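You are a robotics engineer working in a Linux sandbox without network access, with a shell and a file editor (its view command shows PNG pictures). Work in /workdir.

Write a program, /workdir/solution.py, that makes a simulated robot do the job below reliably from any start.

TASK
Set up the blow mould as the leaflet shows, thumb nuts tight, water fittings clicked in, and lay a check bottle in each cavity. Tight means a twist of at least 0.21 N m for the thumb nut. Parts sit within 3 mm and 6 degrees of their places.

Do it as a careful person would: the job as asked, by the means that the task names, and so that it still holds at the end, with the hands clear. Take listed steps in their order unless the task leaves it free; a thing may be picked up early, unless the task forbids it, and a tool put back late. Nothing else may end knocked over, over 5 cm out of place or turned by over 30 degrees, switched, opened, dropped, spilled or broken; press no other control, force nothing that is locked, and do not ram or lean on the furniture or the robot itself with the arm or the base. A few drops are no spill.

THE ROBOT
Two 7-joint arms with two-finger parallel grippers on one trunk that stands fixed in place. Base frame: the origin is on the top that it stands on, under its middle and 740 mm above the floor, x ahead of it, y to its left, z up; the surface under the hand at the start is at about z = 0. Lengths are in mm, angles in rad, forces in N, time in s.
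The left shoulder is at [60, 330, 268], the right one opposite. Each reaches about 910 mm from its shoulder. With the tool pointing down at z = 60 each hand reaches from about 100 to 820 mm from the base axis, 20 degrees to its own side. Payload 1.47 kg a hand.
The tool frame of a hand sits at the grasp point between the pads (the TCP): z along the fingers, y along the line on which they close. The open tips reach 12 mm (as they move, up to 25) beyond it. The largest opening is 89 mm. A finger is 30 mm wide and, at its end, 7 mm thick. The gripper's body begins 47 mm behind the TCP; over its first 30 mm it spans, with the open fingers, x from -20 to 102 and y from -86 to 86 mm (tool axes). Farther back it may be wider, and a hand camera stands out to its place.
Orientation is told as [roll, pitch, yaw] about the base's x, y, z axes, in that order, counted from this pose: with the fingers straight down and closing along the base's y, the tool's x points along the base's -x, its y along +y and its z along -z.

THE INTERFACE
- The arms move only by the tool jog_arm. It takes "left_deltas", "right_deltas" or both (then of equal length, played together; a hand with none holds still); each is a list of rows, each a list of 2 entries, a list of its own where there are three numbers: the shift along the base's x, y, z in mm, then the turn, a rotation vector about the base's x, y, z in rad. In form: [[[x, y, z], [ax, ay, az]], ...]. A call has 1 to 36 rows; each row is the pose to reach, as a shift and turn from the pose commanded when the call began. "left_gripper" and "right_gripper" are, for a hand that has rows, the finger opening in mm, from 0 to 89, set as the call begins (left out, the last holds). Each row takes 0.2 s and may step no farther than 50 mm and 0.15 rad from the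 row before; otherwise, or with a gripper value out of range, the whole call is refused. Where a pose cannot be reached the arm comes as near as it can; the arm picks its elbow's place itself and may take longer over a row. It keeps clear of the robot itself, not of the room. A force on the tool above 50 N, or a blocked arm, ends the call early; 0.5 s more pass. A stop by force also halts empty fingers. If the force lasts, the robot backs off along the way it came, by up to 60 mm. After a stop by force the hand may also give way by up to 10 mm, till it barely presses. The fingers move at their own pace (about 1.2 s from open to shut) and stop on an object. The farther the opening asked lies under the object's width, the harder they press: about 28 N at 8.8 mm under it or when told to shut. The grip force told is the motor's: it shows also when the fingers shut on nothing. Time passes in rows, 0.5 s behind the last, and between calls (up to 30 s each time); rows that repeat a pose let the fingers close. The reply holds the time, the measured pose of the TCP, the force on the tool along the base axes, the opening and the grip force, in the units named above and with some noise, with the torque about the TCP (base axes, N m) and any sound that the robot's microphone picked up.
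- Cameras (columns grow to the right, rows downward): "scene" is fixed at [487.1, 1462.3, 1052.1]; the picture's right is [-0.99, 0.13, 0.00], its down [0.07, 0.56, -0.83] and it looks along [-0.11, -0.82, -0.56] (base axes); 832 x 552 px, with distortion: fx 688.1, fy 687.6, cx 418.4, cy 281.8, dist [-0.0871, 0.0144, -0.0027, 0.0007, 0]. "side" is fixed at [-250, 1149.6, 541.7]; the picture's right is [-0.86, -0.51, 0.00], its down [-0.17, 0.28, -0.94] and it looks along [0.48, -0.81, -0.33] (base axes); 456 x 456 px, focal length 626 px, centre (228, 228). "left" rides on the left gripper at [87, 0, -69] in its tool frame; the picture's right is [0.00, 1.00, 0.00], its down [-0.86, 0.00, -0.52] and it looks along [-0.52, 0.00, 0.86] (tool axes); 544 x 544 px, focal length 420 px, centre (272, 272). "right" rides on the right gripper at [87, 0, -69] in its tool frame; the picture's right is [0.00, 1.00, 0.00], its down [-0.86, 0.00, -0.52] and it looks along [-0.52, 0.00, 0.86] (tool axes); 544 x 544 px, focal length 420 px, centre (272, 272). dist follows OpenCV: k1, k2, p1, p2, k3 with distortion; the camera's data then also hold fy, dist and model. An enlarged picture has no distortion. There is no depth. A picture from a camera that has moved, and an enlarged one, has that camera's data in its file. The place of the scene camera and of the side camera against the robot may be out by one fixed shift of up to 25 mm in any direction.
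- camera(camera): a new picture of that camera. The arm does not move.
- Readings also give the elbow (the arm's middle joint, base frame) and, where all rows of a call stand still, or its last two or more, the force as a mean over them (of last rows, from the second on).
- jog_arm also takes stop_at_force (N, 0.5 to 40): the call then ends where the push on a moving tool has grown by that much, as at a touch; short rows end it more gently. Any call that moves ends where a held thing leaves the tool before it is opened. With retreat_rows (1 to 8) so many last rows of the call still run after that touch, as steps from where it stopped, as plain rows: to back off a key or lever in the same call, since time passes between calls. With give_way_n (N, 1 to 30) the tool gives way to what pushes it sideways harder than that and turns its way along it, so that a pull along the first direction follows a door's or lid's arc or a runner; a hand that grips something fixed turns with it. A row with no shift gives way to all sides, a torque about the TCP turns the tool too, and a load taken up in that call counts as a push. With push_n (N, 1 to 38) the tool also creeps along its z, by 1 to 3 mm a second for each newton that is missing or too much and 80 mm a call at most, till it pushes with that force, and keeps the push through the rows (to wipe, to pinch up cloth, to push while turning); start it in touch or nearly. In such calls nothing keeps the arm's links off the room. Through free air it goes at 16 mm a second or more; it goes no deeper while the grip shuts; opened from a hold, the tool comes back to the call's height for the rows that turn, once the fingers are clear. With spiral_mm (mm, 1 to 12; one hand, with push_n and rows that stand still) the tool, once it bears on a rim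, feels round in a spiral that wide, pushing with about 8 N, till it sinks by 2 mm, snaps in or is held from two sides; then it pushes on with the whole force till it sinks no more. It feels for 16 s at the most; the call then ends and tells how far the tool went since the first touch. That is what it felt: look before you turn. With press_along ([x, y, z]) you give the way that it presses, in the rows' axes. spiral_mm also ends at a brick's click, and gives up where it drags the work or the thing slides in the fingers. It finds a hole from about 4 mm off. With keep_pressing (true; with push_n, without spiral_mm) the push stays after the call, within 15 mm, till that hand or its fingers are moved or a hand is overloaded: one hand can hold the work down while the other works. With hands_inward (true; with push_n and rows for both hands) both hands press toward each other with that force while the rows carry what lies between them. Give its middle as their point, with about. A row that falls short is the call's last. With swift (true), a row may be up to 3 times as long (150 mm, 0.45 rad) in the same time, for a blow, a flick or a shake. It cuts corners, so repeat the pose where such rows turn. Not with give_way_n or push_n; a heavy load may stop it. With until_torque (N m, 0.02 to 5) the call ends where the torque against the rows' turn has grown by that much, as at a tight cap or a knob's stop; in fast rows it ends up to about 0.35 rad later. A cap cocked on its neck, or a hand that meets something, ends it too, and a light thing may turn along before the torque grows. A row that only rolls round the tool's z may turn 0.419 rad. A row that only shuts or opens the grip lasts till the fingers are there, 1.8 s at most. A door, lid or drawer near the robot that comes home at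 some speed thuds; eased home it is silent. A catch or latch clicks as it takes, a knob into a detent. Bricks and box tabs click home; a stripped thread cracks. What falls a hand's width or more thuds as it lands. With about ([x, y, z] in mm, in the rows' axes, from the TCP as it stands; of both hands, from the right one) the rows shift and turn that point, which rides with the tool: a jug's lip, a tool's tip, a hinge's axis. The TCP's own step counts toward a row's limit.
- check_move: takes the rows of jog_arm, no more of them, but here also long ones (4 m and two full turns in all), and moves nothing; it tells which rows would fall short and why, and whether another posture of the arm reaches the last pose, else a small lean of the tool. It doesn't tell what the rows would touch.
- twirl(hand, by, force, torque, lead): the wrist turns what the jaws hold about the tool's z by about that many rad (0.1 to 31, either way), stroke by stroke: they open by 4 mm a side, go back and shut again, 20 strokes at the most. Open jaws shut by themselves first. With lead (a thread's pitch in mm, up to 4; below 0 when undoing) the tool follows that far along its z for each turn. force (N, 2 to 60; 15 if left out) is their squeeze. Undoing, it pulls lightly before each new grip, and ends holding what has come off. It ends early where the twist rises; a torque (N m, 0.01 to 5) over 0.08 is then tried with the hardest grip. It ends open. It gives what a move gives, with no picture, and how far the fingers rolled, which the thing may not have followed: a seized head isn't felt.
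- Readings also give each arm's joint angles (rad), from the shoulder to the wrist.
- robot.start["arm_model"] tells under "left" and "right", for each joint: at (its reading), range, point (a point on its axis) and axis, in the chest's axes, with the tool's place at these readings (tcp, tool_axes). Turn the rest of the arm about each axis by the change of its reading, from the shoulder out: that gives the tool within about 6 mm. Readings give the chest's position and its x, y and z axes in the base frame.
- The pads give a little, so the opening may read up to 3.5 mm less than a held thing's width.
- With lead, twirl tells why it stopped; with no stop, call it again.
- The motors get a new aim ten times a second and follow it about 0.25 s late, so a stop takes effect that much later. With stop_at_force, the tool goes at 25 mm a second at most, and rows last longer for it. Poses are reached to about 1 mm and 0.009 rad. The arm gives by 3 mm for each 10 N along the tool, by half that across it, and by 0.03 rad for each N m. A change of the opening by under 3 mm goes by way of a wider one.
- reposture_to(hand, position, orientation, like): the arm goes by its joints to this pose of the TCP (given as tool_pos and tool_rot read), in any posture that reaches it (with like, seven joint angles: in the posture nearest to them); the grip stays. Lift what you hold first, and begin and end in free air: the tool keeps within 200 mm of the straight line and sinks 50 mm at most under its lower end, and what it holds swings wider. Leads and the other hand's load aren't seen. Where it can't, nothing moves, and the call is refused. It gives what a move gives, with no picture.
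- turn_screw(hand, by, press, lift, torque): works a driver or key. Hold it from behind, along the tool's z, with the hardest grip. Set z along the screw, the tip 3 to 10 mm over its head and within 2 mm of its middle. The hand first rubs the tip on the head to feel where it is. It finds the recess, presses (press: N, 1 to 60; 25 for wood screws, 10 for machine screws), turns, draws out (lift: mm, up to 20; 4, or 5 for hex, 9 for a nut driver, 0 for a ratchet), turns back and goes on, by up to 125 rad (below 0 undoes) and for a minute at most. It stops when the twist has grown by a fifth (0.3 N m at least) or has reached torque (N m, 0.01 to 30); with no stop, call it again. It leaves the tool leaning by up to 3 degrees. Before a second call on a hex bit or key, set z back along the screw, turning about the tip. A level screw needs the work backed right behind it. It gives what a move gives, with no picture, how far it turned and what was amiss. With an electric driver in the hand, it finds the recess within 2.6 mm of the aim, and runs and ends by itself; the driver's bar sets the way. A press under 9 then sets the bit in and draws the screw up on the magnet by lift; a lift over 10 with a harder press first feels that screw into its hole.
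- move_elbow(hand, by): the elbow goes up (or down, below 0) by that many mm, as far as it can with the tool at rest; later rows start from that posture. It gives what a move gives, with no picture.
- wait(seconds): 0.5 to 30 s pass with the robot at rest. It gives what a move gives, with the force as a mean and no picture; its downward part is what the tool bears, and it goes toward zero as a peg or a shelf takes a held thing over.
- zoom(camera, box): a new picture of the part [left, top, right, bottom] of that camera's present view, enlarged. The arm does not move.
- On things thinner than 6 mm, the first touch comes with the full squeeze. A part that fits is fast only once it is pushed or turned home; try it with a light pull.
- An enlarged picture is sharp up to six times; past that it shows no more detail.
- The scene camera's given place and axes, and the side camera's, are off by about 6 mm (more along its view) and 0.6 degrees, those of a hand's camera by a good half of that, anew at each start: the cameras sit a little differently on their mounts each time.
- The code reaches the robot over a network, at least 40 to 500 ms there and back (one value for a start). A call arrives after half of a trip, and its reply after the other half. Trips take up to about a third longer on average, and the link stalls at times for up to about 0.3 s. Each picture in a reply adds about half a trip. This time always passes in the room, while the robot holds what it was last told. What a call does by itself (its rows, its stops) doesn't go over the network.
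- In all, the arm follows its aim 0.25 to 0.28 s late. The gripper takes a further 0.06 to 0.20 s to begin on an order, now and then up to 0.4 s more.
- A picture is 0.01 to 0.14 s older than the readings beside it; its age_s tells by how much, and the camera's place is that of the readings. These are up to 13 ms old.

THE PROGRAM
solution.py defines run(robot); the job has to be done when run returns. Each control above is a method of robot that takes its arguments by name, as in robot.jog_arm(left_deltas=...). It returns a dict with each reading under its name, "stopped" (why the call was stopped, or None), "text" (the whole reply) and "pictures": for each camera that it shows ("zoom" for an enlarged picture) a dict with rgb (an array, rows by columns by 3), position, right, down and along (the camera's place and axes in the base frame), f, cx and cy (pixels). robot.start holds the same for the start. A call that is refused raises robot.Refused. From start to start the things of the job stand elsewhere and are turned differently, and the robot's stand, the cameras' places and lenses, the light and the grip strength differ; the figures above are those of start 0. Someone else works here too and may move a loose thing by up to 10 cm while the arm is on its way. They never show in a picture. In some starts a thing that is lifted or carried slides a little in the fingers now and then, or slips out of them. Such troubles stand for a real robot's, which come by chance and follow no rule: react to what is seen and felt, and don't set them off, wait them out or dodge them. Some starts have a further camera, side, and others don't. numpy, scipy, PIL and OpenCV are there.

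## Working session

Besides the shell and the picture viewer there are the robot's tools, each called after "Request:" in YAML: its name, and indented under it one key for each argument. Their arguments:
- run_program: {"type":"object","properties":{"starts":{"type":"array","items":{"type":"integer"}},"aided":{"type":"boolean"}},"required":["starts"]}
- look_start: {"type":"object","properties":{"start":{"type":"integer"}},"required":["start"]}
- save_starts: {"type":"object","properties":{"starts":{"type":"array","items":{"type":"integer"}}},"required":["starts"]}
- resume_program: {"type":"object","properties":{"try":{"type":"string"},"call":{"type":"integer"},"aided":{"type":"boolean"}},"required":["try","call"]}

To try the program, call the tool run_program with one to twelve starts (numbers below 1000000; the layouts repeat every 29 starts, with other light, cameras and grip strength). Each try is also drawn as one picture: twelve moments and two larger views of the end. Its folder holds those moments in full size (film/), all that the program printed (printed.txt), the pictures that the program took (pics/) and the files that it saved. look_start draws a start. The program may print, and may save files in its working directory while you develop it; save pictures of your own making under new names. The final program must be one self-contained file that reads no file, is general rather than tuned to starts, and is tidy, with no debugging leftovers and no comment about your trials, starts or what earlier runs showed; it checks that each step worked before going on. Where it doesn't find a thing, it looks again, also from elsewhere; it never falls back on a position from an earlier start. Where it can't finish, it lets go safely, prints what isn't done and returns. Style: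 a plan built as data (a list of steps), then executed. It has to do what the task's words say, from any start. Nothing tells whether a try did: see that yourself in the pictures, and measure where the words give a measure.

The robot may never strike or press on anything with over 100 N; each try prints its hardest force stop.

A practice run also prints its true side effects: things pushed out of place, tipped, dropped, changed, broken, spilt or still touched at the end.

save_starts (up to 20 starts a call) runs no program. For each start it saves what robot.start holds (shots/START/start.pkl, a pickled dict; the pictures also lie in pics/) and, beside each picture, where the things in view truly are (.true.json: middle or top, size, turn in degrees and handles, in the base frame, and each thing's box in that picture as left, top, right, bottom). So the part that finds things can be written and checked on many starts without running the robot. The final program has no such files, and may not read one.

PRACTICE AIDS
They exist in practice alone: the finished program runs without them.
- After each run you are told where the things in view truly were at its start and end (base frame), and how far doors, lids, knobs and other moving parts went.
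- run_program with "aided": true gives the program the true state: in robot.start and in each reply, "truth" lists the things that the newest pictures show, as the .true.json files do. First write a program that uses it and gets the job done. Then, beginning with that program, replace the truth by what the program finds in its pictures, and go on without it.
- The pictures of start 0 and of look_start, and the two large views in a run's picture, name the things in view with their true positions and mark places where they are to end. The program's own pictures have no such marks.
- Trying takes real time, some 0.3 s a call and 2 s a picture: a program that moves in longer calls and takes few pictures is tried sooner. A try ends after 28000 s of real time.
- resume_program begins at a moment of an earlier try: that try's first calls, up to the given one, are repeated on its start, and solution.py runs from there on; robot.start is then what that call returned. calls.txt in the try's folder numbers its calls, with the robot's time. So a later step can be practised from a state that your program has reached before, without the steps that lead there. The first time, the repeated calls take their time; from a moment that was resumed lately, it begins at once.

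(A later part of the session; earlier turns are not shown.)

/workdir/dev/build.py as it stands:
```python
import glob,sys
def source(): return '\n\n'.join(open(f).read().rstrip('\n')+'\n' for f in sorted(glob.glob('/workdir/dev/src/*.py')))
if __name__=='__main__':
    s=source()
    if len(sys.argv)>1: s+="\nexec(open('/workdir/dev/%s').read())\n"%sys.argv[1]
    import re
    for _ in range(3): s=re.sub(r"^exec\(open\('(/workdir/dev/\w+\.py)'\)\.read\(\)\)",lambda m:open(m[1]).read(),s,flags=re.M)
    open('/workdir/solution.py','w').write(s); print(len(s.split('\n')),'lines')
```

```bash
cd /workdir; cat dev/src/80_work.py dev/src/90_plan.py dev/src/95_run.py
```

```text
# ---------------------------------------------------------------- doing the steps

ATTEMPTS = 15
TOLERANCE = (2.6, 0.09)     # mm and rad, a little under what the task allows
TIGHT = 0.32                # N m, with a margin over what the task asks
THREAD_LEAD = 1.25
BOTTLE_SPOT = 42.0          # how far from its bottom a bottle is touched


class Worker:
    """Carries out the steps of the plan."""

    def __init__(self, robot):
        self.rig = Rig(robot)
        self.room, self.eyes = self.rig.room, Eyes(self.rig)
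        self.failed = []        # the hands and tool poses that did not work
        self.fitted = {}        # the part of each step that is done, by the step's name
        self.fastened = set()   # the names of the steps whose parts were felt to be fast
        self.origin = None      # where the held thing was taken from

    def carry_out(self, step):
        """Work at a step until its part is found to sit in its place."""
        for _ in range(ATTEMPTS):
            for neighbour in step.neighbours:
                self.review(neighbour)
            thing = self.part_for(step)
            try:
                if not self.is_done(step, thing):
                    self.advance(step, thing)
            except Trouble as trouble:
                print(f"{step.name}: {trouble}.")
                self.recover(step, thing)
                continue
            if self.is_done(step, thing):
                thing.placed, self.fitted[step.name] = True, thing
                return
        raise Trouble(f"gave up on the {step.name}")

    def review(self, step):
        """See that a step's part has stayed in its place, and take the step up again if it has not."""
        thing = self.fitted[step.name]
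        if not self.is_found_in_place(step, thing):
            thing.placed = False
            del self.fitted[step.name]
            self.recover(step, thing)
            self.carry_out(step)

    def goal(self, step, hand=None):
        """A step's place, by one arm's own measure if a hand is given."""
        return self.eyes.mould_for.get(hand, self.eyes.mould.pose) @ step.place

    def sits(self, step, thing):
        return np.less(mismatch(step.kind, thing.pose, self.goal(step, self.rig.hand)), TOLERANCE).all()

    def is_done(self, step, thing):
        return self.sits(step, thing) and (not step.fasten or step.name in self.fastened)

    def is_on_seat(self, step, thing):
        local = inv(self.goal(step)) @ thing.pose
        return norm(local[:2, 3]) < 3.5 and local[2, 3] < step.entry + 1 and local[2, 2] > 0.96

    def part_for(self, step):
        if all(thing.placed for thing in self.room.all_of(step.kind)):
            self.eyes.search()
        loose = [thing for thing in self.room.all_of(step.kind) if not thing.placed]
        if not loose:
            raise Trouble(f"no {step.kind.name} is to be found")
        return min(loose, key=lambda thing: norm((thing.pose - self.goal(step))[:3, 3]))

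    def advance(self, step, thing):
        """Bring a step's part to its place, or at least to where it is easier to take."""
        ends = shifted(self.goal(step), Z * step.drop) @ np.array(step.kind.likes)
        planner = Planner(self.eyes, thing, self.failed)
        move = planner.direct(ends, is_axial if step.kind is NUT else None)
        if move is None:
            self.rearrange(step, thing, planner)
            return
        self.fastened.discard(step.name)
        self.take_hold(thing, move)
        if not (step.fasten and self.is_on_seat(step, thing) and self.rig.is_caught()):
            self.carry(move)
            step.bring(self, step, shifted(move.end.place, -Z * step.drop))
        if step.fasten:
            step.fasten(self, step)
            self.fastened.add(step.name)
        self.let_go(move.end.opening)
        if not self.is_found_in_place(step, thing, from_here=True):
            raise Trouble(f"the {thing.kind.name} is not found in its place")

    def recover(self, step, thing):
        """Free the hand after some trouble, and find the step's part again."""
        if self.rig.held:
            with contextlib.suppress(Trouble):
                self.put_back()
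        self.stand_down()
        if not (thing.kind is BOTTLE and not thing.rechecked and self.feel_for_bottle(step, thing)):
            self.eyes.find_again(thing)

    # ---- checking

    def is_found_in_place(self, step, thing, from_here=False):
        if thing.kind is BOTTLE:
            return self.feel_for_bottle(step, thing) and self.sits(step, thing)
        thing.pose = self.goal(step, self.rig.hand)
        views = [self.rig.view(thing.middle, thing.shape.radius + 14)] if from_here else []
        return self.eyes.measure(thing, views) > 0.55 and self.sits(step, thing)

    def feel_for_bottle(self, step, thing):
        """A bottle hardly shows in its cavity, so touch its top, and ease it home if its mouth rests on the lip.

        Tells whether it lies there, and notes how.
        """
        rig, goal = self.rig, self.goal(step)
        top = apply(goal, Z * BOTTLE_SPOT) + Z * BOTTLE_RADIUS
        poses = np.array([frame(top + Z * (45 + tip(0)), turn(Z * yaw) @ HAND_DOWN) for yaw in circle(8)])
        rig.reach(poses, np.zeros(len(poses)))
        rig.jaws(0)
        above = rig.aim
        for push in (0, 6, 10):
            if push:
                rig.glide(shifted(rig.aim, -6 * (Z + goal[:3, 2])), 0.8, stop_at_force=push)
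                rig.glide(shifted(above, -Z * 30), 10)
            if push or rig.glide(shifted(above, -Z * 30), 4, stop_at_force=2.5):
                rig.glide(shifted(above, -Z * 51), 1, stop_at_force=2.5)
            excess = rig.tool()[2, 3] - tip(0) - top[2]
            if not 1.5 < excess < 13:
                break
        rig.glide(above, 10)
        if -3.5 < excess < 13:
            lean = np.cross(goal[:3, 2], Z) * max(0, excess - 1) / BOTTLE_SPOT
            thing.pose = turned(shifted(goal, Z * min(excess, 1)), lean, goal[:3, 3])
        return -3.5 < excess < 13

    # ---- taking and leaving

    def take_hold(self, thing, move):
        rig, start, grip = self.rig, move.start, move.grip
        self.failed.append((move.hand, start.place @ grip.pose))
        hover = hover_over(start.place @ grip.pose, start.place, thing.kind)
        rig.travel(move.hand, start.posture, hover, start.opening)
        if rig.gap < start.opening - 1:
            rig.jaws(start.opening)
        seen = self.eyes.sight(thing, 8)
        if seen.merit < 0.45 and not thing.rechecked:
            self.failed.pop()
            raise Trouble(f"the {thing.kind.name} is not where it was")
        place = seen.pose @ inv(thing.pose) @ start.place if seen.merit > 0.45 else start.place
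        thing.pose, tool = place, place @ grip.pose
        if rig.hand_clearance(tool[None], start.opening, [thing])[0] < -0.5 or not rig.can_glide(tool):
            raise Trouble(f"the hand does not get at the {thing.kind.name}")
        if not rig.approach(tool, way_out(tool), 16):
            raise Trouble(f"the hand met something on its way to the {thing.kind.name}")
        rig.jaws(0)
        if not -3.5 < rig.gap - grip.width < 2:
            rig.jaws(start.opening)
            raise Trouble(f"the {thing.kind.name} was not gripped squarely")
        self.failed.pop()
        self.origin = start._replace(place=place)
        rig.take(thing, grip.pose)

    def carry(self, move):
        rig, end, tool = self.rig, move.end, move.end.place @ move.grip.pose
        rig.rise()
        try:
            rig.travel(move.hand, end.posture, hover_over(tool, end.place, rig.held.kind))
        except Trouble:
            self.failed += [(move.hand, tool)] if rig.held else []
            raise

    def set_down(self, stop):
        tool = shifted(stop.place, -Z) @ self.rig.grasp
        self.rig.approach(tool, way_out(tool), 10, force=2.5)
        self.let_go(stop.opening)

    def let_go(self, opening):
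        self.rig.held = None
        self.rig.jaws(opening)
        self.rig.rise()

    def rearrange(self, step, thing, planner):
        """Set a thing down where and how it is easier to take. If it is hemmed in, look again, and then shove it."""
        move = planner.by_way_of_bench()
        if move:
            self.take_hold(thing, move)
            self.carry(move)
            self.eyes.check_grasp()
            self.set_down(move.end)
        elif not thing.rechecked:
            self.eyes.look_around(thing.middle)
        elif plan := planner.shove():
            self.shove(thing, plan)
        else:
            self.poke(step, thing)
        self.eyes.find_again(thing)

    def poke(self, step, thing):
        """Shove a thing that is out of the fingers' reach with a loose guide pin, and put the pin back."""
        pins, options = [pin for pin in self.room.all_of(PIN) if not pin.placed and pin is not thing], []
        for pin, hand in itertools.product(pins, HANDS):
            planner = Planner(self.eyes, pin, self.failed, [hand])
            move = planner.direct(planner.starts, is_by_head)
            plan = move and Planner(self.eyes, thing, self.failed, [hand]).shove(pin, move.grip)
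            options += [(plan.cost + move.start.cost, pin, move, plan)] if plan else []
        if not options:
            raise Trouble(f"no hand gets at the {thing.kind.name}")
        _, pin, move, plan = min(options, key=lambda option: option[0])
        try:
            self.take_hold(pin, move)
            self.rig.rise()
            self.shove(thing, plan)
        finally:
            self.recover(step, pin)

    def shove(self, thing, plan):
        rig = self.rig
        self.failed.append((plan.hand, plan.start))
        rig.travel(plan.hand, plan.posture, hover_over(plan.start, thing.pose, thing.kind), widest=0)
        if rig.approach(plan.start, way_out(plan.start), 16):
            rig.glide(plan.end, 4, stop_at_force=9)
            pushed = (rig.tool() - plan.start)[:3, 3] * (1, 1, 0)
            thing.pose = shifted(thing.pose, pushed)
            rig.glide(shifted(rig.aim, -4 * unit(pushed)))
        rig.rise()

    def put_back(self):
        """Return what the hand holds to where it was taken from."""
        rig, origin = self.rig, self.origin
        rig.rise()
        rig.travel(rig.hand, origin.posture, hover_over(origin.place @ rig.grasp, origin.place, rig.held.kind))
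        self.set_down(origin)

    def stand_down(self):
        """Lower what the hand still holds until it bears, let go of it and draw the hand clear."""
        rig = self.rig
        rig.held = None
        with contextlib.suppress(Trouble):
            if rig.is_gripping:
                rig.glide(rig.tool())
                rig.glide(shifted(rig.aim, -Z * rig.aim[2, 3]), 4, stop_at_force=3)
                rig.jaws(rig.gap + 10)
            rig.rise()

    def withdraw(self):
        """Let go, and take the hand well away from the work."""
        self.stand_down()
        with contextlib.suppress(Trouble):
            if not self.rig.is_gripping:
                self.rig.park(self.rig.hand)

    # ---- bringing a part onto its seat

    def insert(self, step, place, leads=(), depth=0.0, force=4.0, spiral=3.0):
        """Lower the held part by way of some offsets to depth mm above its place, feeling for the seat at need."""
        rig, thing, hover, first_grasp = self.rig, self.rig.held, self.rig.aim, self.rig.grasp
        for _ in range(3):
            rig.grasp = first_grasp
            self.eyes.check_grasp()
            seat = self.eyes.mould_error(apply(place, thing.shape.middle)) @ place
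            lowest = shifted(seat, Z * max(depth, step.drop)) @ rig.grasp
            if rig.hand_clearance(lowest[None], rig.gap, [thing])[0] < -1:
                raise Trouble(f"the {thing.kind.name} has slid too far in the fingers")
            way = [shifted(seat, offset) @ rig.grasp for offset in leads or [Z * (step.entry + 3)]]
            if all(rig.glide(tool, 4, stop_at_force=force) for tool in way):
                rig.trim()
                if self.lower_to(seat[2, 3] + depth, force) < 1.5:
                    return
                rig.feel_round(spiral)
                if self.lower_to(seat[2, 3] + depth, force) < 2.2:
                    return
            rig.glide(shifted(rig.aim, Z * (hover[2, 3] - rig.aim[2, 3])), 8)
        raise Trouble(f"the {thing.kind.name} does not go in")

    def lower_to(self, height, force):
        """Lower the held part to a height, or until it bears. Gives how far above that height it is then."""
        rig = self.rig
        rig.glide(shifted(rig.aim, Z * (height - 0.7 - rig.held.pose[2, 3])), 1.5, stop_at_force=force)
        return rig.held.pose[2, 3] - height

    def push_to_end(self, step, place):
        """Lower an insert a little short of its end of the pocket, and slide it up to that end."""
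        rig, outward = self.rig, self.eyes.mould.pose[:3, 0] * np.sign(step.place[0, 3])
        self.insert(step, shifted(place, -4 * outward), depth=2.5)
        for force in (7, 13):
            short = (place - rig.held.pose)[:3, 3] @ outward
            if short > 1.2:
                rig.glide(shifted(rig.tool(), Z * (place[2, 3] + 1.5 - rig.held.pose[2, 3])))
                rig.glide(shifted(rig.aim, (short + force / 3) * outward), 1, stop_at_force=force)
        self.lower_to(place[2, 3], 5)

    def lay_on_stud(self, step, place):
        """Bring a bar down beside the inserts' blocks, and in over its stud."""
        aside, over_stud = 3 * self.eyes.mould.pose[:3, 0] * np.sign(step.place[0, 3]), STUD_TOP - MOULD_TOP + 2
        self.insert(step, place, [Z * (step.entry + 5) + aside, Z * over_stud + aside, Z * over_stud], depth=1)

    def start_thread(self, step, place):
        """Set a nut on its stud, and turn it under a light push until it holds."""
        rig, nut = self.rig, self.rig.held
        for _ in range(2):
            self.insert(step, place, depth=7.4, force=3, spiral=2)
            if rig.roll_room() < 2.7:
                rig.roll(rig.roll_room() - 2.7, nut.middle)
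            for _ in range(5):
                if rig.lean(-0.8 * Z)[2] > 3:
                    break
            rig.roll(2.5, nut.middle)
            if rig.is_caught():
                return
            rig.rise()
        raise Trouble("the thumb nut does not take the thread")

    def set_in_port(self, step, place):
        self.insert(step, place, depth=6)

    def lay_in_cavity(self, step, place):
        """Bring a bottle's bottom up to the base insert while its mouth is still above the neck's lip, and lower it."""
        rig, along = self.rig, self.eyes.mould.pose[:3, 0]
        self.insert(step, shifted(place, 3 * along), depth=15.5, force=2.5)
        for _ in range(3):
            if rig.glide(shifted(rig.aim, -13 * along), 0.8, stop_at_force=2.5):
                raise Trouble("the check bottle does not meet the base insert")
            if self.lower_to(place[2, 3] + step.drop - 1.3, 2.5) < 2:
                return
            rig.glide(shifted(rig.aim, 2 * Z))

    # ---- making a part fast

    def tighten(self, step):
        """Take a centred grip on a nut that is on its thread, and turn it until it is tight."""
        rig, nut = self.rig, self.rig.held
        rig.held = None
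        rig.jaws(rig.gap + 9)
        axis = self.goal(step, rig.hand)[:3, 3] * (1, 1, 0)
        upright = turned(rig.aim, swing(rig.aim[:3, 2], -Z), axis)[:3, :3]
        rig.glide(frame(axis + Z * (nut.pose[2, 3] + 5 + tip(nut.kind.holds[0].width)), upright), 2, stop_at_force=5)
        for _ in range(6):
            stop = rig.command("twirl", None, hand=rig.hand, by=20, lead=THREAD_LEAD, torque=TIGHT)["stopped"]
            if stop and "torque asked for" in stop:
                return
            if stop:
                break
        raise Trouble(f"the thumb nut does not get tight ({stop})")

    def click_in(self, step):
        """Press a fitting home, giving way sideways, and try it with a light pull."""
        rig, force = self.rig, np.zeros(3)
        for _ in range(14):
            force = rig.lean(0.2 * force * (1, 1, 0) - 1.5 * Z)
            if force[2] > (10 if rig.has_snapped else 25):
                break
        if not rig.is_caught():
            raise Trouble(f"the {step.kind.name} does not click in")
# ---------------------------------------------------------------- the plan

# place: the part's pose in the mould's frame. entry: how far above it the part meets its seat's rim.
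# bring, fasten: how it gets there and how it is made fast. drop: how far above its place it may be let go.
# neighbours: the earlier steps whose loose parts it must fit between, and which are checked again first.
Step = namedtuple("Step", "name kind place entry bring fasten drop neighbours", defaults=[Worker.insert, None, 0, ()])
BLUE_SIDE, RED_SIDE = SIDES
SIDE_NAMES = {BLUE_SIDE: "on the blue side", RED_SIDE: "on the red side"}
STUD_NAMES = {1: "on the far stud", -1: "on the near stud"}


def in_pocket(kind, x, side, **how):
    return Step(f"{kind.name} {SIDE_NAMES[side]}", kind, frame((x, side * POCKET_Y, POCKET_FLOOR)), **how)


def on_stud(kind, end, height, **how):
    return Step(f"{kind.name} {STUD_NAMES[end]}", kind, frame((end * STUD_X, 0, MOULD_TOP + height)), **how)


def in_hole(kind, x, side, spigot, **how):
    return Step(f"{kind.name} {SIDE_NAMES[side]}", kind, frame((x, side * HOLE_Y, MOULD_TOP - spigot)), spigot, **how)


def in_cavity(kind, x, side, **how):
    place = frame((x, side * POCKET_Y, POCKET_FLOOR + INSERT_HEIGHT - 0.7), turn(Y * np.pi / 2))
    return Step(f"{kind.name} {SIDE_NAMES[side]}", kind, place, **how)


BASES = [in_pocket(BASE, -49.25, side, entry=15.4, bring=Worker.push_to_end) for side in SIDES]
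NECKS = [in_pocket(NECK, 44.75, side, entry=15.4, bring=Worker.push_to_end) for side in SIDES]
PLAN = [
    *BASES,
    *NECKS,
    *(in_pocket(BODY, -4.5, side, entry=INSERT_HEIGHT, neighbours=ends) for side, *ends in zip(SIDES, BASES, NECKS)),
    *(on_stud(BAR, end, 4.1, entry=22.5, bring=Worker.lay_on_stud, drop=3) for end in SIDES),
    *(on_stud(NUT, end, 8.1, entry=10.1, bring=Worker.start_thread, fasten=Worker.tighten) for end in SIDES),
    in_hole(BLUE, PORT_X, BLUE_SIDE, 11, bring=Worker.set_in_port, fasten=Worker.click_in),
    in_hole(RED, PORT_X, RED_SIDE, 11, bring=Worker.set_in_port, fasten=Worker.click_in),
    *(in_hole(BUSH, -side * GUIDE_X, side, 12.9) for side in SIDES),
    *(in_hole(PIN, side * GUIDE_X, side, 12.8) for side in SIDES),
    *(in_cavity(BOTTLE, -37.2, side, entry=24, bring=Worker.lay_in_cavity, drop=6.7) for side in SIDES),
]
UNCLAMPED = [step for step in PLAN if step.kind in (BLUE, RED, BUSH, PIN, BOTTLE)]
def run(robot):
    worker = Worker(robot)
    try:
        worker.eyes.survey()
        for step in PLAN:
            worker.carry_out(step)
        for step in UNCLAMPED:
            worker.review(step)
    except Trouble as trouble:
        print(f"Stopped: {trouble}.")
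    finally:
        worker.withdraw()
        for step in PLAN:
            if step.name not in worker.fitted:
                print(f"Not done: {step.name}.")
```

```bash
cd /workdir; cat dev/src/40_arm.py dev/src/50_rig.py
```

```text
# ---------------------------------------------------------------- the arms' build

HAND_DOWN = np.diag([-1.0, 1.0, -1.0])
CAMERA = frame((86.7, 0, -69.3), np.array([[0, 1, 0], [-0.8559, 0, -0.5172], [-0.5172, 0, 0.8559]]).T)
FOCAL, PIXELS = 420.0, 544
PAD_HALF_WIDTH, PAD_LENGTH, WIDEST = 15.5, 38.0, 89.0
SWIVELS = np.array([0, 0.5, -0.5, 1.0, -1.0, 1.5, -1.5])

# The links of the right arm with all joints at zero: joint, radius, and a path from the base's axis.
LINKS = ((1, 50, [(0, 0, 268), (0, 95, 268), (0, 85, 330), (0, 0, 430)]),
         (2, 47, [(0, 0, 460), (52, 0, 561)]),
         (3, 45, [(52, -75, 561), (-25, 0, 680)]),
         (4, 45, [(-25, 0, 720), (-25, -45, 830), (-25, -55, 903), (-25, 25, 903)]),
         (5, 40, [(-25, 0, 903), (-101, 0, 895), (-101, 0, 985)]))


def tip(gap):
    """How far the finger tips reach beyond the TCP."""
    return np.sqrt(55 ** 2 - (gap / 2 - 9) ** 2) - 30


@functools.cache
def fingers(gap):
    y, z = gap / 2, tip(gap)
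    return Kind("fingers", Shape([box for s in SIDES for box in (
        Box((-PAD_HALF_WIDTH, PAD_HALF_WIDTH), (s * y, s * (y + 7)), (z - 40, z)),
        Box((-8, 8), (s * y, s * (y + 12.5)), (z - 40, z - 8)),
        Box((-13, 13), (s * (y + 1), s * (y + 17)), (z - 54, z - 38)),
        Box((-13, 13), (s * (y + 17), s * (y + 30)), (z - 75, z - 48)),
        Box((-13, 13), (s * (y + 30), s * max(y + 43, 52)), (z - 85, z - 58)))], pitch=3.0))


PALM = Shape([Box((-20, 32), (-52, 52), (-100, -46)), Box((-35, 38), (-52, 52), (-155, -100)),
              Box((76, 112), (-13, 13), (-98, -65)), Box((38, 90), (-10, 10), (-128, -92)),
              Box((-56, -32), (-15, 15), (-118, -82))], pitch=8.0)
PALM_BALLS = np.array([(5, -25, -75, 31), (5, 25, -75, 31), (0, -20, -125, 39), (0, 20, -125, 39),
                       (94, 0, -82, 23), (60, 0, -108, 15), (-42, 0, -100, 20), (0, 0, -15, 22)], float)
COLUMNS = np.array([(60.0, 330.0, 0.0), (60.0, -330.0, 0.0)])
COLUMN_BALLS = np.array([(16, 0, 64, 60), (-27, 0, 69, 61), (10, 0, 119, 53), (3, 0, 148, 62), (6, 0, 193, 55),
                         (0, 0, 245, 56)])


def column_clearance(tools, gap):
    """How much nearer the robot would let a hand come to an arm's column, for a stack of poses."""
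    y, z = gap / 2, tip(gap)
    half = np.array([(0, y - 2, z - 17, 31), (0, y + 32, z - 74, 21), (0, 58, -45, 19), (6, 20, -68, 45),
                     (-21, 0, -107, 45), (107, 12, -82, 12), (-54, 15, -83, 12), (0, 0, -200, 40)])
    hand = np.vstack([half, half * (1, -1, 1, 1)])
    apart = apply(tools, hand[:, :3])[:, :, None, None] - (COLUMNS[:, None] + COLUMN_BALLS[:, :3])
    return (norm(apart, axis=-1) - hand[:, 3, None, None] - COLUMN_BALLS[:, 3]).min((1, 2, 3))


def off_columns(tools, reach):
    """A level direction away from the arms' columns that fades out at reach mm from them."""
    away = (tools[..., None, :3, 3] - COLUMNS) * (1, 1, 0)
    return (unit(away) * np.clip((reach - norm(away, axis=-1, keepdims=True)) / 80, 0, 1)).sum(-2)


def joint_line(a, b, pitch):
    """Evenly spaced postures from one to another, no more than pitch apart."""
    return np.linspace(a, b, 2 + int(abs(np.subtract(a, b) / pitch).max()))


class Arm:
    """Kinematics for stacks of joint angles."""

    def __init__(self, start, hand):
        model = start["arm_model"][hand]
        chest = np.array(start["chest position"])
        self.limits, self.points, self.axes = np.array(model["range"]), model["point"] + chest, unit(model["axis"])
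        self.tool = frame(model["tcp"] + chest, turn(rotvec(np.transpose(model["tool_axes"]))))
        links, self.tool = self.links(-np.array(model["at"]))
        self.points, self.axes = self.joints(links)
        self.base = self.points[0] * (1, 1, 0)
        self.mirror = np.where(np.arange(7) % 2, 1, np.sign(self.axes[0, 2]))
        balls = [(joint, radius, a + t * (np.subtract(b, a))) for joint, radius, path in LINKS
                 for a, b in zip(path, path[1:]) for t in steps(0, 1, 45 / norm(np.subtract(b, a)))]
        self.ball_joints = np.array([b[0] for b in balls] + [6] * len(PALM_BALLS))
        self.ball_radii = np.array([b[1] for b in balls] + list(PALM_BALLS[:, 3]))
        self.ball_points = np.vstack([self.base + np.array([b[2] for b in balls]) * (1, self.mirror[0], 1),
                                      apply(self.tool, PALM_BALLS[:, :3])])
        apart = self.ball_joints - self.ball_joints[:, None]
        self.ball_pairs = np.nonzero((apart >= 3) | ((apart == 2) & (self.ball_joints[:, None] == 4)))

    def links(self, q):
        """How each link is moved from where it is with all joints at zero, and the tool's pose."""
        moves = np.zeros((*q.shape, 4, 4))
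        spins = turn((q[..., None] * self.axes).reshape(-1, 3)).reshape(*q.shape, 3, 3)
        moves[..., :3, :3], moves[..., 3, 3] = spins, 1
        moves[..., :3, 3] = self.points - (spins @ self.points[..., None])[..., 0]
        for i in range(1, 7):
            moves[..., i, :, :] = moves[..., i - 1, :, :] @ moves[..., i, :, :]
        return moves, moves[..., 6, :, :] @ self.tool

    def joints(self, links):
        spins = links[..., :3, :3]
        return (spins @ self.points[..., None])[..., 0] + links[..., :3, 3], (spins @ self.axes[..., None])[..., 0]

    def pose(self, q):
        return self.links(q)[1]

    def balls(self, q):
        """The centres of the balls that stand for the arm and the hand."""
        links = self.links(q)[0][..., self.ball_joints, :, :]
        return (links[..., :3, :3] @ self.ball_points[..., None])[..., 0] + links[..., :3, 3]

    def own_clearance(self, balls):
        a, b = self.ball_pairs
        return (norm(balls[..., a, :] - balls[..., b, :], axis=-1) - self.ball_radii[a] - self.ball_radii[b]).min(-1)

    def solve(self, poses, q):
        """Joint angles for the poses, found from q with its third angle kept, and which of them are usable."""
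        q, free = q.copy(), [0, 1, 3, 4, 5, 6]
        active = np.arange(len(q))
        for _ in range(30):
            links, tools = self.links(q[active])
            miss = np.hstack([(poses[active, :3, 3] - tools[:, :3, 3]) / 300,
                              rotvec(poses[active, :3, :3] @ tools[:, :3, :3].transpose(0, 2, 1))])
            points, axes = self.joints(links)
            rows = np.concatenate([np.cross(axes, tools[:, None, :3, 3] - points) / 300, axes], -1)[:, free]
            step = np.linalg.solve(rows @ rows.transpose(0, 2, 1) + 1e-3 * np.eye(6), rows @ miss[..., None])[..., 0]
            q[active[:, None], free] += step / np.maximum(1, abs(step).max(1, keepdims=True) / 0.5)
            active = active[norm(miss, axis=1) > 2e-3]
            if not len(active):
                break
        q[:, [0, 4, 6]] = (q[:, [0, 4, 6]] + np.pi) % (2 * np.pi) - np.pi
        usable = ((q > self.limits[:, 0] + 0.06) & (q < self.limits[:, 1] - 0.06)).all(1) & (q[:, 3] > 0.6)
        usable[active] = False
        return q, usable

    def seeds(self, poses, swivel):
        """Joint angles from which to solve: elbow up, the arm turned toward the wrist."""
        wrist = poses[:, :3, 3] - 247 * poses[:, :3, 2] - self.base
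        azimuth = np.arctan2(wrist[:, 1], wrist[:, 0])
        q = np.tile([0, -0.1, swivel, 1.9, 0, 1.3, 0], (len(poses), 1))
        q[:, 0] = azimuth - swivel
        left = rotvec(self.pose(q * self.mirror)[:, :3, :3].transpose(0, 2, 1) @ poses[:, :3, :3])
        q[:, 6] = left[:, 2]
        return q * self.mirror
# ---------------------------------------------------------------- the room and the robot in it

WALL = 770.0
CRUISE = 75.0       # on its way the hand stays above this height, and so above any loose part


def way_out(tools):
    """The direction, in the plane of the pads, that leads up and away from the arms' columns."""
    way, closing = Z + off_columns(tools, 170), tools[..., :3, 1]
    return unit(way - (way * closing).sum(-1, keepdims=True) * closing)


class Room:
    """The bench and the things on it, as far as they are known."""

    def __init__(self, arms):
        self.things = [Thing(ARM_COLUMN, frame(arm.base)) for arm in arms] + [Thing(POLE, frame())]

    def all_of(self, *kinds):
        return [thing for thing in self.things if thing.kind in kinds]

    def besides(self, *some):
        return [thing for thing in self.things if thing not in some]

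    def distance(self, points, ignore=(), reach=20.0, bench=True):
        """How far each point is from the nearest thing, up to reach."""
        flat = points.reshape(-1, 3)
        x, y, z = columns = flat.T.copy()
        d = np.minimum(np.minimum(z if bench else reach, WALL - x), reach)
        least, most = columns.min(1, initial=np.inf), columns.max(1, initial=-np.inf)
        for thing in self.besides(*ignore):
            corners, margin = apply(thing.pose, thing.shape.corners), reach + thing.kind.berth
            low, high = corners.min(0) - margin, corners.max(0) + margin
            if (least < high).all() and (most > low).all():
                near = np.flatnonzero((z < high[2]) & (y > low[1]) & (y < high[1]) & (x > low[0]) & (x < high[0]))
                is_cavity = thing.placed and thing.kind in INSERTS
                measure = thing.shape.distance if is_cavity else thing.shape.bulk_distance
                d[near] = np.minimum(d[near], measure(apply(inv(thing.pose), flat[near])) - thing.kind.berth)
        return d.reshape(points.shape[:-1])

    def lift_to_stand(self, thing):
        """How far a level thing must be raised to stand on what is under it; 0 if nothing is near."""
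        skin = apply(thing.pose, thing.shape.skin)
        foot, lifts = skin[skin[:, 2] < skin[:, 2].min() + 0.3], steps(-3, 3, 0.1)
        foot = 0.8 * foot + 0.2 * foot.mean(0)
        ignore = [thing, *(other for other in self.things if other.kind.berth)]
        sunk = self.distance(foot + lifts[:, None, None] * Z, ignore).min(1) < -0.05
        return lifts[sunk.argmin()] if sunk[0] and not sunk[-1] else 0.0

    def touch(self, thing):
        """The gap between a thing and the rest, below zero where they overlap."""
        skin = apply(thing.pose, thing.shape.skin)
        near = [other for other in self.besides(thing)
                if norm(other.middle - thing.middle) < other.shape.radius + thing.shape.radius + 10]
        return min([skin[:, 2].min()] + [o.shape.distance(apply(inv(o.pose), skin)).min() for o in near])


class Rig:
    """The robot. One hand works at a time while the other is parked."""

    def __init__(self, robot):
        self.robot, self.reading = robot, robot.start
        self.arms = {hand: Arm(robot.start, hand) for hand in HANDS}
        self.aims = {hand: self.tool(hand) for hand in HANDS}
        self.cameras = {hand: Camera(robot.start["pictures"][hand], self.tool(hand)) for hand in HANDS}
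        self.room = Room(self.arms.values())
        self.parking = {hand: self.arms[hand].mirror * (-0.7 * side, -0.2, 2.1 * side, 1.4, 0, 1.6, 0)
                        for hand, side in zip(HANDS, SIDES)}
        self.parked, self.hand = set(), HANDS[0]
        self.held, self.grasp, self.held_gap, self.has_snapped = None, None, 0.0, False

    # ---- readings

    def tool(self, hand=None):
        hand = hand or self.hand
        axes = Rotation.from_euler("xyz", self.reading[f"{hand}_tool_rot"]).as_matrix() @ HAND_DOWN
        return frame(self.reading[f"{hand}_tool_pos"], axes)

    def joints(self, hand=None):
        return np.array(self.reading[f"{hand or self.hand}_joint angles"])

    @property
    def gap(self):
        return self.reading[f"{self.hand}_finger_gap"]

    @property
    def is_gripping(self):
        return self.gap > 3 and self.reading[f"{self.hand}_finger_force"] > 8

    @property
    def aim(self):
        return self.aims[self.hand]

    # ---- single calls

    def command(self, name, aim, **arguments):
        """Make a call that should leave the working hand at aim."""
        try:
            self.reading = getattr(self.robot, name)(**arguments)
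        except self.robot.Refused as refusal:
            raise Refusal(f"{name} was refused: {refusal}") from refusal
        fell_short = self.reading["stopped"] or "out of reach" in self.reading["text"]
        self.aims[self.hand] = self.tool() if fell_short or aim is None else aim
        self.has_snapped |= "snap" in self.reading["text"]
        if self.held:
            self.held.pose = self.tool() @ inv(self.grasp)
            if self.gap < self.held_gap - 4:
                thing, self.held = self.held, None
                raise Trouble(f"the {thing.kind.name} slipped out of the fingers")
        return self.reading

    def rows(self, poses):
        return {f"{self.hand}_deltas": [[(pose - self.aim)[:3, 3].tolist(),
                                         rotvec(pose[:3, :3] @ self.aim[:3, :3].T).tolist()] for pose in poses]}

    def line_to(self, pose, pace):
        shift, spin = (pose - self.aim)[:3, 3], rotvec(pose[:3, :3] @ self.aim[:3, :3].T)
        count = int(np.clip(np.ceil(max(norm(shift) / pace, norm(spin) / 0.12)), 1, 36))
        return [between(self.aim, pose, k / count) for k in range(1, count + 1)]

    def jog(self, poses, **options):
        return self.command("jog_arm", poses[-1], **self.rows(poses), **options)

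    def glide(self, pose, pace=25.0, **options):
        """Move in a straight line by pace mm a row. Tells whether the move ran to its end."""
        start, way = self.aim, (pose - self.aim)[:3, 3]
        reply = self.jog(self.line_to(pose, pace), **options)
        if "on the row's line" in reply["text"]:
            self.aims[self.hand] = between(start, pose, (self.tool() - start)[:3, 3] @ way / (way @ way + 1e-9))
        return not reply["stopped"] and "out of reach" not in reply["text"]

    def can_glide(self, pose):
        return "fall short" not in self.robot.check_move(**self.rows(self.line_to(pose, 25)))["text"]

    def lean(self, shift):
        """Shift the aim a little, and give the force on the tool once it stands."""
        return np.array(self.jog([shifted(self.aim, shift)] * 4)[f"{self.hand}_mean force"])

    def roll(self, by, about):
        """Turn the hand, clockwise from above, about the vertical through a point."""
        self.jog([turned(self.aim, -Z * t, about) for t in np.sign(by) * steps(0, abs(by), 0.14)])

    def roll_room(self):
        """How far the wrist can turn clockwise."""
        arm = self.arms[self.hand]
        return arm.limits[6, 1] - self.joints()[6] * (arm.axes[6] @ arm.tool[:3, 2])

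    def feel_round(self, width):
        """Search in a spiral for the way down, and leave the tool bearing no load."""
        reply = self.command("jog_arm", None, **self.rows([self.aim] * 2), push_n=9, spiral_mm=width,
                             press_along=[0, 0, -1])
        for _ in range(0 if reply["stopped"] else 10):
            if self.lean(Z)[2] < 1:
                break
        self.aims[self.hand] = self.tool()

    def jaws(self, gap):
        self.jog([self.aim], **{f"{self.hand}_gripper": float(np.clip(gap, 0, WIDEST))})

    def take(self, thing, grip):
        """Note that the jaws have shut on a thing, and so have centred and squared it."""
        slide = (inv(thing.pose @ grip) @ self.tool())[:3, 3] * (1, 0, 1)
        self.held, self.grasp, self.held_gap, self.has_snapped = thing, grip @ frame(slide), self.gap, False

    def view(self, point=None, half=None):
        """A picture from the working hand, enlarged to half mm around a point if one is given."""
        camera = self.cameras[self.hand]
        if point is None:
            picture = self.robot.camera(camera=self.hand)["pictures"][self.hand]
        else:
            p = apply(inv(self.tool() @ CAMERA @ camera.correction), point)
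            size = int(np.clip(2 * FOCAL * half / p[2], PIXELS / 6, PIXELS))
            corner = np.clip(PIXELS / 2 + FOCAL * p[:2] / p[2] - size / 2, 0, PIXELS - size).astype(int)
            picture = self.robot.zoom(camera=self.hand, box=[*corner.tolist(), *(corner + size).tolist()])
            picture = picture["pictures"]["zoom"]
        balls = [ball for hand, arm in self.arms.items()
                 for ball, joint in zip(zip(arm.balls(self.joints(hand)), arm.ball_radii), arm.ball_joints)
                 if joint < 4 or hand != self.hand]
        return View(picture, camera, fingers(round(self.gap)), balls)

    # ---- short moves

    def approach(self, pose, way, last, force=4.0):
        """Come to a pose against a direction, carefully over the last mm. Tells whether nothing was in the way."""
        if not self.glide(shifted(pose, way * last), 5, stop_at_force=force):
            return False
        offset = self.trim()
        return self.glide(shifted(pose, offset), 2.5, stop_at_force=force) or norm((self.tool() - pose)[:3, 3]) < 2.5

    def trim(self):
        """Aim off by part of the error with which the tool stands. Gives that offset."""
        offset = 0.6 * (self.aim - self.tool())[:3, 3]
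        if norm(offset) < 0.3:
            return 0 * offset
        self.glide(shifted(self.aim, offset))
        return offset

    def rise(self):
        """Draw the hand, with what it holds, up to where it can travel."""
        for _ in range(4):
            lowest, way = apply(self.tool(), self.load())[:, 2].min(), way_out(self.aim)
            if lowest > CRUISE - 3:
                return
            if not self.glide(shifted(self.aim, way * (CRUISE - lowest) / way[2]), 5, stop_at_force=15):
                break
        raise Trouble("the hand does not come up freely")

    def is_caught(self):
        """Whether the held thing withstands a light pull."""
        self.glide(self.tool())
        caught = any(self.lean(0.9 * Z)[2] < -4.2 for _ in range(7))
        self.glide(self.tool())
        return caught

    # ---- clearances

    def arm_clearance(self, hand, q):
        """The room that the links have, for a stack of postures, with the other arm parked."""
        arm, other = self.arms[hand], HANDS[hand == "left"]
        balls, outer = arm.balls(q), (arm.ball_joints >= 3) & (arm.ball_joints <= 5)
        to_room = self.room.distance(balls[:, outer], reach=75) - arm.ball_radii[outer]
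        parked = self.arms[other].balls(self.parking[other])
        to_other = norm(balls[:, :, None] - parked, axis=-1) - arm.ball_radii[:, None] - arm.ball_radii
        return np.minimum.reduce([arm.own_clearance(balls), to_room.min(1) - 5, to_other.min((1, 2)) - 15])

    def hand_clearance(self, poses, gap, ignore=(), reach=20.0):
        """The room that the hand has, for a stack of poses."""
        to_fingers = self.room.distance(apply(poses, fingers(round(gap)).shape.skin), ignore, reach)
        to_palm = self.room.distance(apply(poses, PALM.skin), ignore, reach + 3) - 3
        return np.minimum.reduce([to_fingers.min(1), to_palm.min(1), column_clearance(poses, gap)])

    def postures(self, hand, *stations):
        """For each run through the stations (stacks of poses): the posture at the first, and a cost of the run."""
        arm, count = self.arms[hand], len(stations[0])
        best, costs = np.zeros((count, 7)), np.full(count, np.inf)
        for swivel in SWIVELS:
            wanted = np.flatnonzero(costs > abs(swivel))
            q, first = arm.seeds(stations[0][wanted], swivel), None
            cost = np.full(len(wanted), abs(swivel))
            for poses in stations:
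                last, (q, usable) = q, arm.solve(poses[wanted], q)
                usable &= first is None or abs(q - last).max(1) < 1.0
                room = np.full(len(q), -np.inf)
                room[usable] = self.arm_clearance(hand, q[usable])
                to_stop = np.minimum(q - arm.limits[:, 0], arm.limits[:, 1] - q).min(1)
                cost += np.where(room < 2, np.inf, np.maximum(0, 1 - room / 25))
                cost += 2 * np.maximum(0, 0.3 - to_stop) + np.maximum(0, 1.0 - q[:, 3])
                first = q if first is None else first
            better = cost < costs[wanted]
            best[wanted[better]], costs[wanted[better]] = first[better], cost[better]
        return best, costs

    # ---- travelling

    def load(self):
        """Points of the working hand and of what it holds, in the tool's frame."""
        points = [fingers(round(self.gap)).shape.skin[::3], PALM.skin]
        if self.held:
            points.append(apply(inv(self.grasp), self.held.shape.skin))
        return np.vstack(points)

    def leeway(self, q):
        tools = self.arms[self.hand].pose(q)
        points = apply(tools, self.load())
        return np.minimum.reduce([self.room.distance(points, [self.held], 25).min(1),
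                                  points[..., 2].min(1) - CRUISE + 15,
                                  column_clearance(tools, self.gap) - 4, self.arm_clearance(self.hand, q) + 5])

    def escapes(self, q):
        """A posture, and others like it with the tool drawn up, or up and out."""
        arm = self.arms[self.hand]
        tool = arm.pose(q)
        shifts = [lift * way for lift in (25, 60, 110, 180, 260) for way in (Z, Z + X, Z + off_columns(tool, 260))]
        raised, usable = arm.solve(np.array([shifted(tool, shift) for shift in shifts]), np.tile(q, (len(shifts), 1)))
        return list(dict.fromkeys(map(tuple, [q, *raised[usable & (abs(raised - q) < 1.5).all(1)]])))

    def route(self, goal, barred):
        """Postures from here to the goal, by as short a way as will do, between which the joints may move evenly.

        No leg of it is like a barred one.
        """
        @functools.cache
        def leeway(a, b):
            return self.leeway(joint_line(a, b, 0.06)).min()

        outs, ins = self.escapes(self.joints()), self.escapes(goal)
        middle = (self.joints() + goal) / 2
        detours = [(), *([(middle[0], -0.2, middle[2], elbow, 0, elbow - 0.2, middle[6])] for elbow in (1.7, 2.2))]
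        ways = [list(dict.fromkeys([outs[0], a, *detour, b, ins[0]])) for a in outs for b in ins for detour in detours]
        ways.sort(key=lambda way: (0.2 + norm(np.diff(way, axis=0), axis=1)).sum())
        at_ends = self.leeway(np.array([outs[0], ins[0]])).min()
        for needed, way in itertools.product((15, 7), ways):
            legs = list(zip(way, way[1:]))
            if all(leeway(a, b) > min(needed, at_ends - 2) for a, b in legs[-1:] + legs):
                stops = np.array([way[0], *(q for a, b in legs for q in joint_line(a, b, [1.1] * 6 + [7])[1:])])
                if not any(abs(stops[i:i + 2] - leg).max() < 0.25 for leg in barred for i in range(len(stops) - 1)):
                    return stops[1:]
        raise Trouble("the arm finds no clear way")

    def reach(self, poses, costs, hands=HANDS):
        """Bring a hand to the best of some poses that it can get to."""
        options = []
        for hand in hands:
            postures, strain = self.postures(hand, poses)
            total = costs + 0.5 * strain + 0.08 * abs(postures - self.joints(hand)).max(1) + 0.5 * (hand != self.hand)
            options += [(total[i], hand, postures[i], poses[i]) for i in np.flatnonzero(np.isfinite(total))]
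        for _, hand, posture, pose in sorted(options, key=lambda option: option[0])[:6]:
            with contextlib.suppress(Trouble):
                return self.travel(hand, posture, pose)
        raise Trouble("no hand gets there")

    def travel(self, hand, goal, pose, widest=WIDEST):
        """Bring a hand to a posture, with its tool at a pose and its jaws no wider than given. The other is parked."""
        self.park(HANDS[hand == "left"])
        self.hand = hand
        self.parked.discard(hand)
        if self.gap > widest + 2:
            self.jaws(widest)
        self.go_to(goal, pose)

    def park(self, hand):
        if hand not in self.parked:
            self.hand = hand
            self.go_to(self.parking[hand], self.arms[hand].pose(self.parking[hand]))
            self.parked.add(hand)

    def go_to(self, goal, pose):
        """Follow a route to a posture. Where the robot refuses a leg of it, go on by another."""
        barred = []
        for _ in range(5):
            *stops, last = self.route(goal, barred)
            for q, tool in [*((q, self.arms[self.hand].pose(q)) for q in stops), (last, pose)]:
                try:
                    self.take_posture(q, tool)
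                except Refusal:
                    barred.append([self.joints(), q])
                    break
            else:
                return
        raise Trouble("the robot refuses every way there")

    def take_posture(self, q, pose):
        angles = Rotation.from_matrix(pose[:3, :3] @ HAND_DOWN).as_euler("xyz")
        reply = self.command("reposture_to", pose, hand=self.hand, position=pose[:3, 3].tolist(),
                             orientation=angles.tolist(), like=q.tolist())
        if reply["stopped"]:
            raise Trouble(f"the arm was stopped on its way: {reply['stopped']}")
```

```bash
cd /workdir; diff -r dev/src dev/src_044 && echo same; cat dev/t_tidy.py; python3 dev/t_tidy.py; cat dev/x_work.py | head -60; cat dev/x_log.py; ls runs | tail -30
```

```text
same
import sys,re,ast,collections; sys.path.insert(0,'/workdir/dev')
from build import source
s=source(); L=s.split('\n'); print(len(L),'lines')
for i,l in enumerate(L,1):
    if len(l)>120 or l!=l.rstrip(): print('long/ws',i,len(l),l[:60])
t=ast.parse(s); defs=collections.Counter(); uses=collections.Counter()
for n in ast.walk(t):
    if isinstance(n,(ast.FunctionDef,ast.ClassDef)): defs[n.name]+=1
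    if isinstance(n,ast.Name): (uses if isinstance(n.ctx,ast.Load) else defs)[n.id]+=1
    if isinstance(n,ast.Attribute): (uses if isinstance(n.ctx,ast.Load) else defs)[n.attr]+=1
    if isinstance(n,ast.alias): defs[(n.asname or n.name)]+=1
    if isinstance(n,ast.arg): defs[n.arg]+=1
print('unused',[d for d in defs if not uses[d] and not d.startswith('_')])
for f in ast.walk(t):
    if isinstance(f,ast.FunctionDef):
        st={n.id for n in ast.walk(f) if isinstance(n,ast.Name) and isinstance(n.ctx,ast.Store)}|{a.arg for a in f.args.args}
        ld={n.id for n in ast.walk(f) if isinstance(n,ast.Name) and isinstance(n.ctx,ast.Load)}
        u=st-ld-{'_','self'}
        if u: print('local unused',f.name,u)
print([ (i,l.strip()) for i,l in enumerate(L,1) if re.search(r'\b(open\(|truth|aided|debug|TODO|trial|start \d|run \d)',l)])
2349 lines
unused ['run']
local unused limbs {'pitch', 'eye'}
local unused gather {'layer'}
[(611, 'trial = pose @ frame((p[6], p[7], 0), turn(Z * p[8] / 300))'), (612, 'return np.concatenate([0.05 * p] + [(view.project(apply(trial, marks)) - pixels).ravel()')]
exec(open('/workdir/dev/x_log.py').read())
import resource,traceback,re,sys,io
VERB=open('verbose.txt','w')
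def vp(*a): print(*a,file=VERB,flush=True)
NC=[0]; TRUTH={}
class Spy:
    def __init__(s,r): s.r=r; s.start=r.start; s.Refused=r.Refused
    def __getattr__(s,n):
        f=getattr(s.r,n)
        def g(**k):
            try: out=f(**k)
            except s.Refused as e:
                r=W[0].rig; vp('   REFUSED',n,r.hand,'from',r.joints(),r.tool()[:3,3],'to',np.array(k.get('like',0)),np.array(k.get('position',0)),'gap',r.gap,'held',r.held and r.held.kind.name,e); raise
            NC[0]+=1
            if NC[0]==1700: raise RuntimeError('call cap')
            if 'truth' in out: TRUTH['now']=out['truth']
            if n in('jog_arm','twirl','reposture_to'):
                h=W[0].rig.hand; d=k.get(h+'_deltas'); opts={a:b for a,b in k.items() if not a.endswith('_deltas') and a not in('like','orientation','position','hand')}
                extra=[l.replace('the force on the tool changed by as much as was asked; the commanded pose now lies on the row\'s line, as far along as the tool got','touch') for l in out['text'].split('\n') if l.strip() and 'joints allow' not in l and not l.startswith(HANDS[h=='left']+'_') and not re.match(r'(t|left_\w+( angles)?|right_\w+( angles)?|chest \w+):',l)]
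                vp('   #%d'%NC[0],n[:5],h[0],np.round(d[-1][0],1) if d else '',len(d) if d else '',opts or '','->',np.array(out[h+'_tool_pos']),'E',(np.array(out[h+'_tool_pos'])-(W[0].rig.aim[:3,3]+d[-1][0] if d else k.get('position',out[h+'_tool_pos']))).round(1),'F',np.array(out[h+'_contact_force']),'gap',out[h+'_finger_gap'],' | '.join(extra)[:400])
            return out
        return g
W=[]
def wrap(cls,name,after):
    f=getattr(cls,name)
    def g(self,*a,**k):
        pre=self.rig.grasp.copy() if self.rig.grasp is not None else None; t=time.time()
        r=f(self,*a,**k); after(self,a,r,pre,time.time()-t); return r
    setattr(cls,name,g)
def tilt(p): return np.degrees(np.arccos(np.clip(-p[2,2],-1,1)))
def a_direct(s,a,m,pre,t):
    if m: vp(' move',s.kind.name,s.thing.middle.round(),'w%.0f'%m.grip.width,'%s c%.1f(%.1f %.1f %.1f) tilt %.0f->%.0f open %.0f tip %s end %s %.0fs'%(m.hand,m.cost,m.grip.cost,m.start.cost,m.end.cost,tilt(m.start.place@m.grip.pose),tilt(m.end.place@m.grip.pose),m.start.opening-m.grip.width,(m.grip.pose[:3,3]+tip(m.grip.width)*m.grip.pose[:3,2]).round(0),m.end.place[:3,3].round(0),t))
wrap(Planner,'direct',a_direct)
wrap(Planner,'shove',lambda s,a,m,pre,t: print(' POKE' if a else ' SHOVE',s.kind.name,s.thing.middle.round(),m and (m.hand,'c%.1f'%m.cost,m.start[:3,3].round(),(m.end-m.start)[:3,3].round(),'tilt %.0f'%tilt(m.start)),'%.0fs'%t))
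_fm=Eyes.follow_moved
def fm(s,views):
    before={t:t.pose for t in s.room.things}; _fm(s,views)
    for t,p in before.items():
        if t not in s.room.things: vp('  FORGOT',t.kind.name,t.middle.round(),'views',[v.n for v in views])
        elif t.pose is not p: vp('  FOLLOWED',t.kind.name,(t.pose-p)[:3,3].round(),'%.2f'%yaw_of(t.pose@inv(p)),'views',[v.n for v in views])
Eyes.follow_moved=fm
def a_sight(s,a,r,pre,t):
    vp('  sight v%d'%r.views[0].n,a[0].kind.name,'shift',r.middle-a[0].middle,'turn %.3f'%mismatch(r.kind,r.pose,a[0].pose)[1],'merit %.2f'%r.merit); LOG.setdefault('sights',[]).append((r.views[0].n,r.kind.name,a[0].pose,r.pose,[(x.kind.name,x.pose) for x in s.room.besides(a[0])]))
wrap(Eyes,'sight',a_sight)
_agree=agreement; LAST=[]
def agreement(*a,**k):
    r=_agree(*a,**k); LAST.append(r); del LAST[:-3]; return r
_cg=Eyes.check_grasp
def true_near(th):
    c=[t for t in TRUTH.get('now') or [] if t.get('name')==th.kind.name and 'centre' in t]
    if not c: return None
    return min(c,key=lambda t:norm(np.array(t['centre'])-th.middle))
def cg(s):
    pre=s.rig.grasp.copy(); th=s.rig.held; room=[(x.kind.name,x.pose) for x in s.room.besides(th)]
    try: _cg(s)
    finally:
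        tool=LASTV[0].tool; d=inv(s.rig.grasp)@pre; m=apply(inv(pre),th.shape.middle); t=true_near(th)
        tr='' if not t else 'true slide %s tilt %s'%(apply(inv(tool),t['centre'])-m,t.get('tilt'))
        p1=tool@inv(s.rig.grasp)
        vp('  grasp v%d'%(len(LOG['views'])-1),th.kind.name,'slide',apply(d,m)-m,'turn',(rotvec(d[:3,:3])*1000).round(),'agree %.2f'%_agree(th.shape,p1,[LASTV[0]],s.room.besides(th)),tr); LOG.setdefault('grasps',[]).append((len(LOG['views'])-1,th.kind.name,tool@inv(pre),p1,room))
def yaw_of(pose): return float(np.arctan2(pose[1, 0], pose[0, 0]))
# dev logging hooks
import pickle,time
np.set_printoptions(precision=2,suppress=True,linewidth=200)
LOG={'views':[],'ident':[]}; T0=time.time()
def _slim(v): return dict(rgb=v.rgb,given=v.given,f=v.f,centre=v.centre,hand=v.hand,tool=v.screens[0].pose,gap=v.gap,balls=v.balls)
_view=Rig.view
def _v(self,*a,**k):
    v=_view(self,*a,**k); v.hand=self.hand; v.gap=self.gap; v.n=len(LOG['views']); d=_slim(v); d['rgb']=cv2.imencode('.jpg',v.rgb,[cv2.IMWRITE_JPEG_QUALITY,96,cv2.IMWRITE_JPEG_SAMPLING_FACTOR,cv2.IMWRITE_JPEG_SAMPLING_FACTOR_444])[1]; LOG['views'].append(d); return v
Rig.view=_v
_identify=identify
def identify(kinds,point,views,room):
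    t=time.time(); th=_identify(kinds,point,views,room)
    LOG['ident'].append(dict(kinds=[k.name for k in kinds],point=point,views=[v.n for v in views],room=[(x.kind.name,x.pose) for x in room.things],got=th and (th.kind.name,th.pose)))
    print('  identify#%d'%(len(LOG['ident'])-1),[k.name.split()[-1 if k.name.startswith(('guide','thumb','check','clamp')) else 0] for k in kinds],point.round(),'->',th and '%s %s tilt %.0f merit %.2f'%(th.kind.name,th.middle.round(1),np.degrees(angle(th.pose[:3,:3]@th.kind.rests[0],Z)),th.merit),'%.1fs'%(time.time()-t)); return th
def save(rig):
    LOG['room']=[(x.kind.name,x.pose) for x in rig.room.things]; LOG['cameras']={h:vars(c) for h,c in rig.cameras.items()}; LOG['start']={k:rig.robot.start[k] for k in('arm_model','chest position')}
    pickle.dump(LOG,open('log.pkl','wb'))
038_start60
039_start101
039_start105
039_start106
039_start112
039_start113
039_start114
039_start90
039_start91
039_start92
039_start94
039_start96
039_start98
040_start94
041_start36
041_start7
042_start36
042_start7
043_start105
043_start114
044_start105
044_start117
044_start122
044_start123
044_start124
044_start126
044_start131
044_start132
044_start137
044_start138
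```

```bash
cd /workdir; sed -i 's/        trial = pose @ frame((p\[6\]/        moved = pose @ frame((p[6]/; s/view.project(apply(trial, marks))/view.project(apply(moved, marks))/' dev/src/30_fit.py; diff -r dev/src dev/src_044; python3 dev/t_tidy.py; python3 dev/build.py; python3 -c "
import ast;ast.parse(open('/workdir/solution.py').read())"; tail -20 solution.py; cp -r dev/src dev/src_045; cp solution.py dev/solution_045.py
```

```text
diff -r dev/src/30_fit.py dev/src_044/30_fit.py
223,224c223,224
<         moved = pose @ frame((p[6], p[7], 0), turn(Z * p[8] / 300))
<         return np.concatenate([0.05 * p] + [(view.project(apply(moved, marks)) - pixels).ravel()
---
>         trial = pose @ frame((p[6], p[7], 0), turn(Z * p[8] / 300))
>         return np.concatenate([0.05 * p] + [(view.project(apply(trial, marks)) - pixels).ravel()
2349 lines
unused ['run']
local unused limbs {'eye', 'pitch'}
local unused gather {'layer'}
[]
2349 lines
    *(in_cavity(BOTTLE, -37.2, side, entry=24, bring=Worker.lay_in_cavity, drop=6.7) for side in SIDES),
]
UNCLAMPED = [step for step in PLAN if step.kind in (BLUE, RED, BUSH, PIN, BOTTLE)]


def run(robot):
    worker = Worker(robot)
    try:
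        worker.eyes.survey()
        for step in PLAN:
            worker.carry_out(step)
        for step in UNCLAMPED:
            worker.review(step)
    except Trouble as trouble:
        print(f"Stopped: {trouble}.")
    finally:
        worker.withdraw()
        for step in PLAN:
            if step.name not in worker.fitted:
                print(f"Not done: {step.name}.")
```

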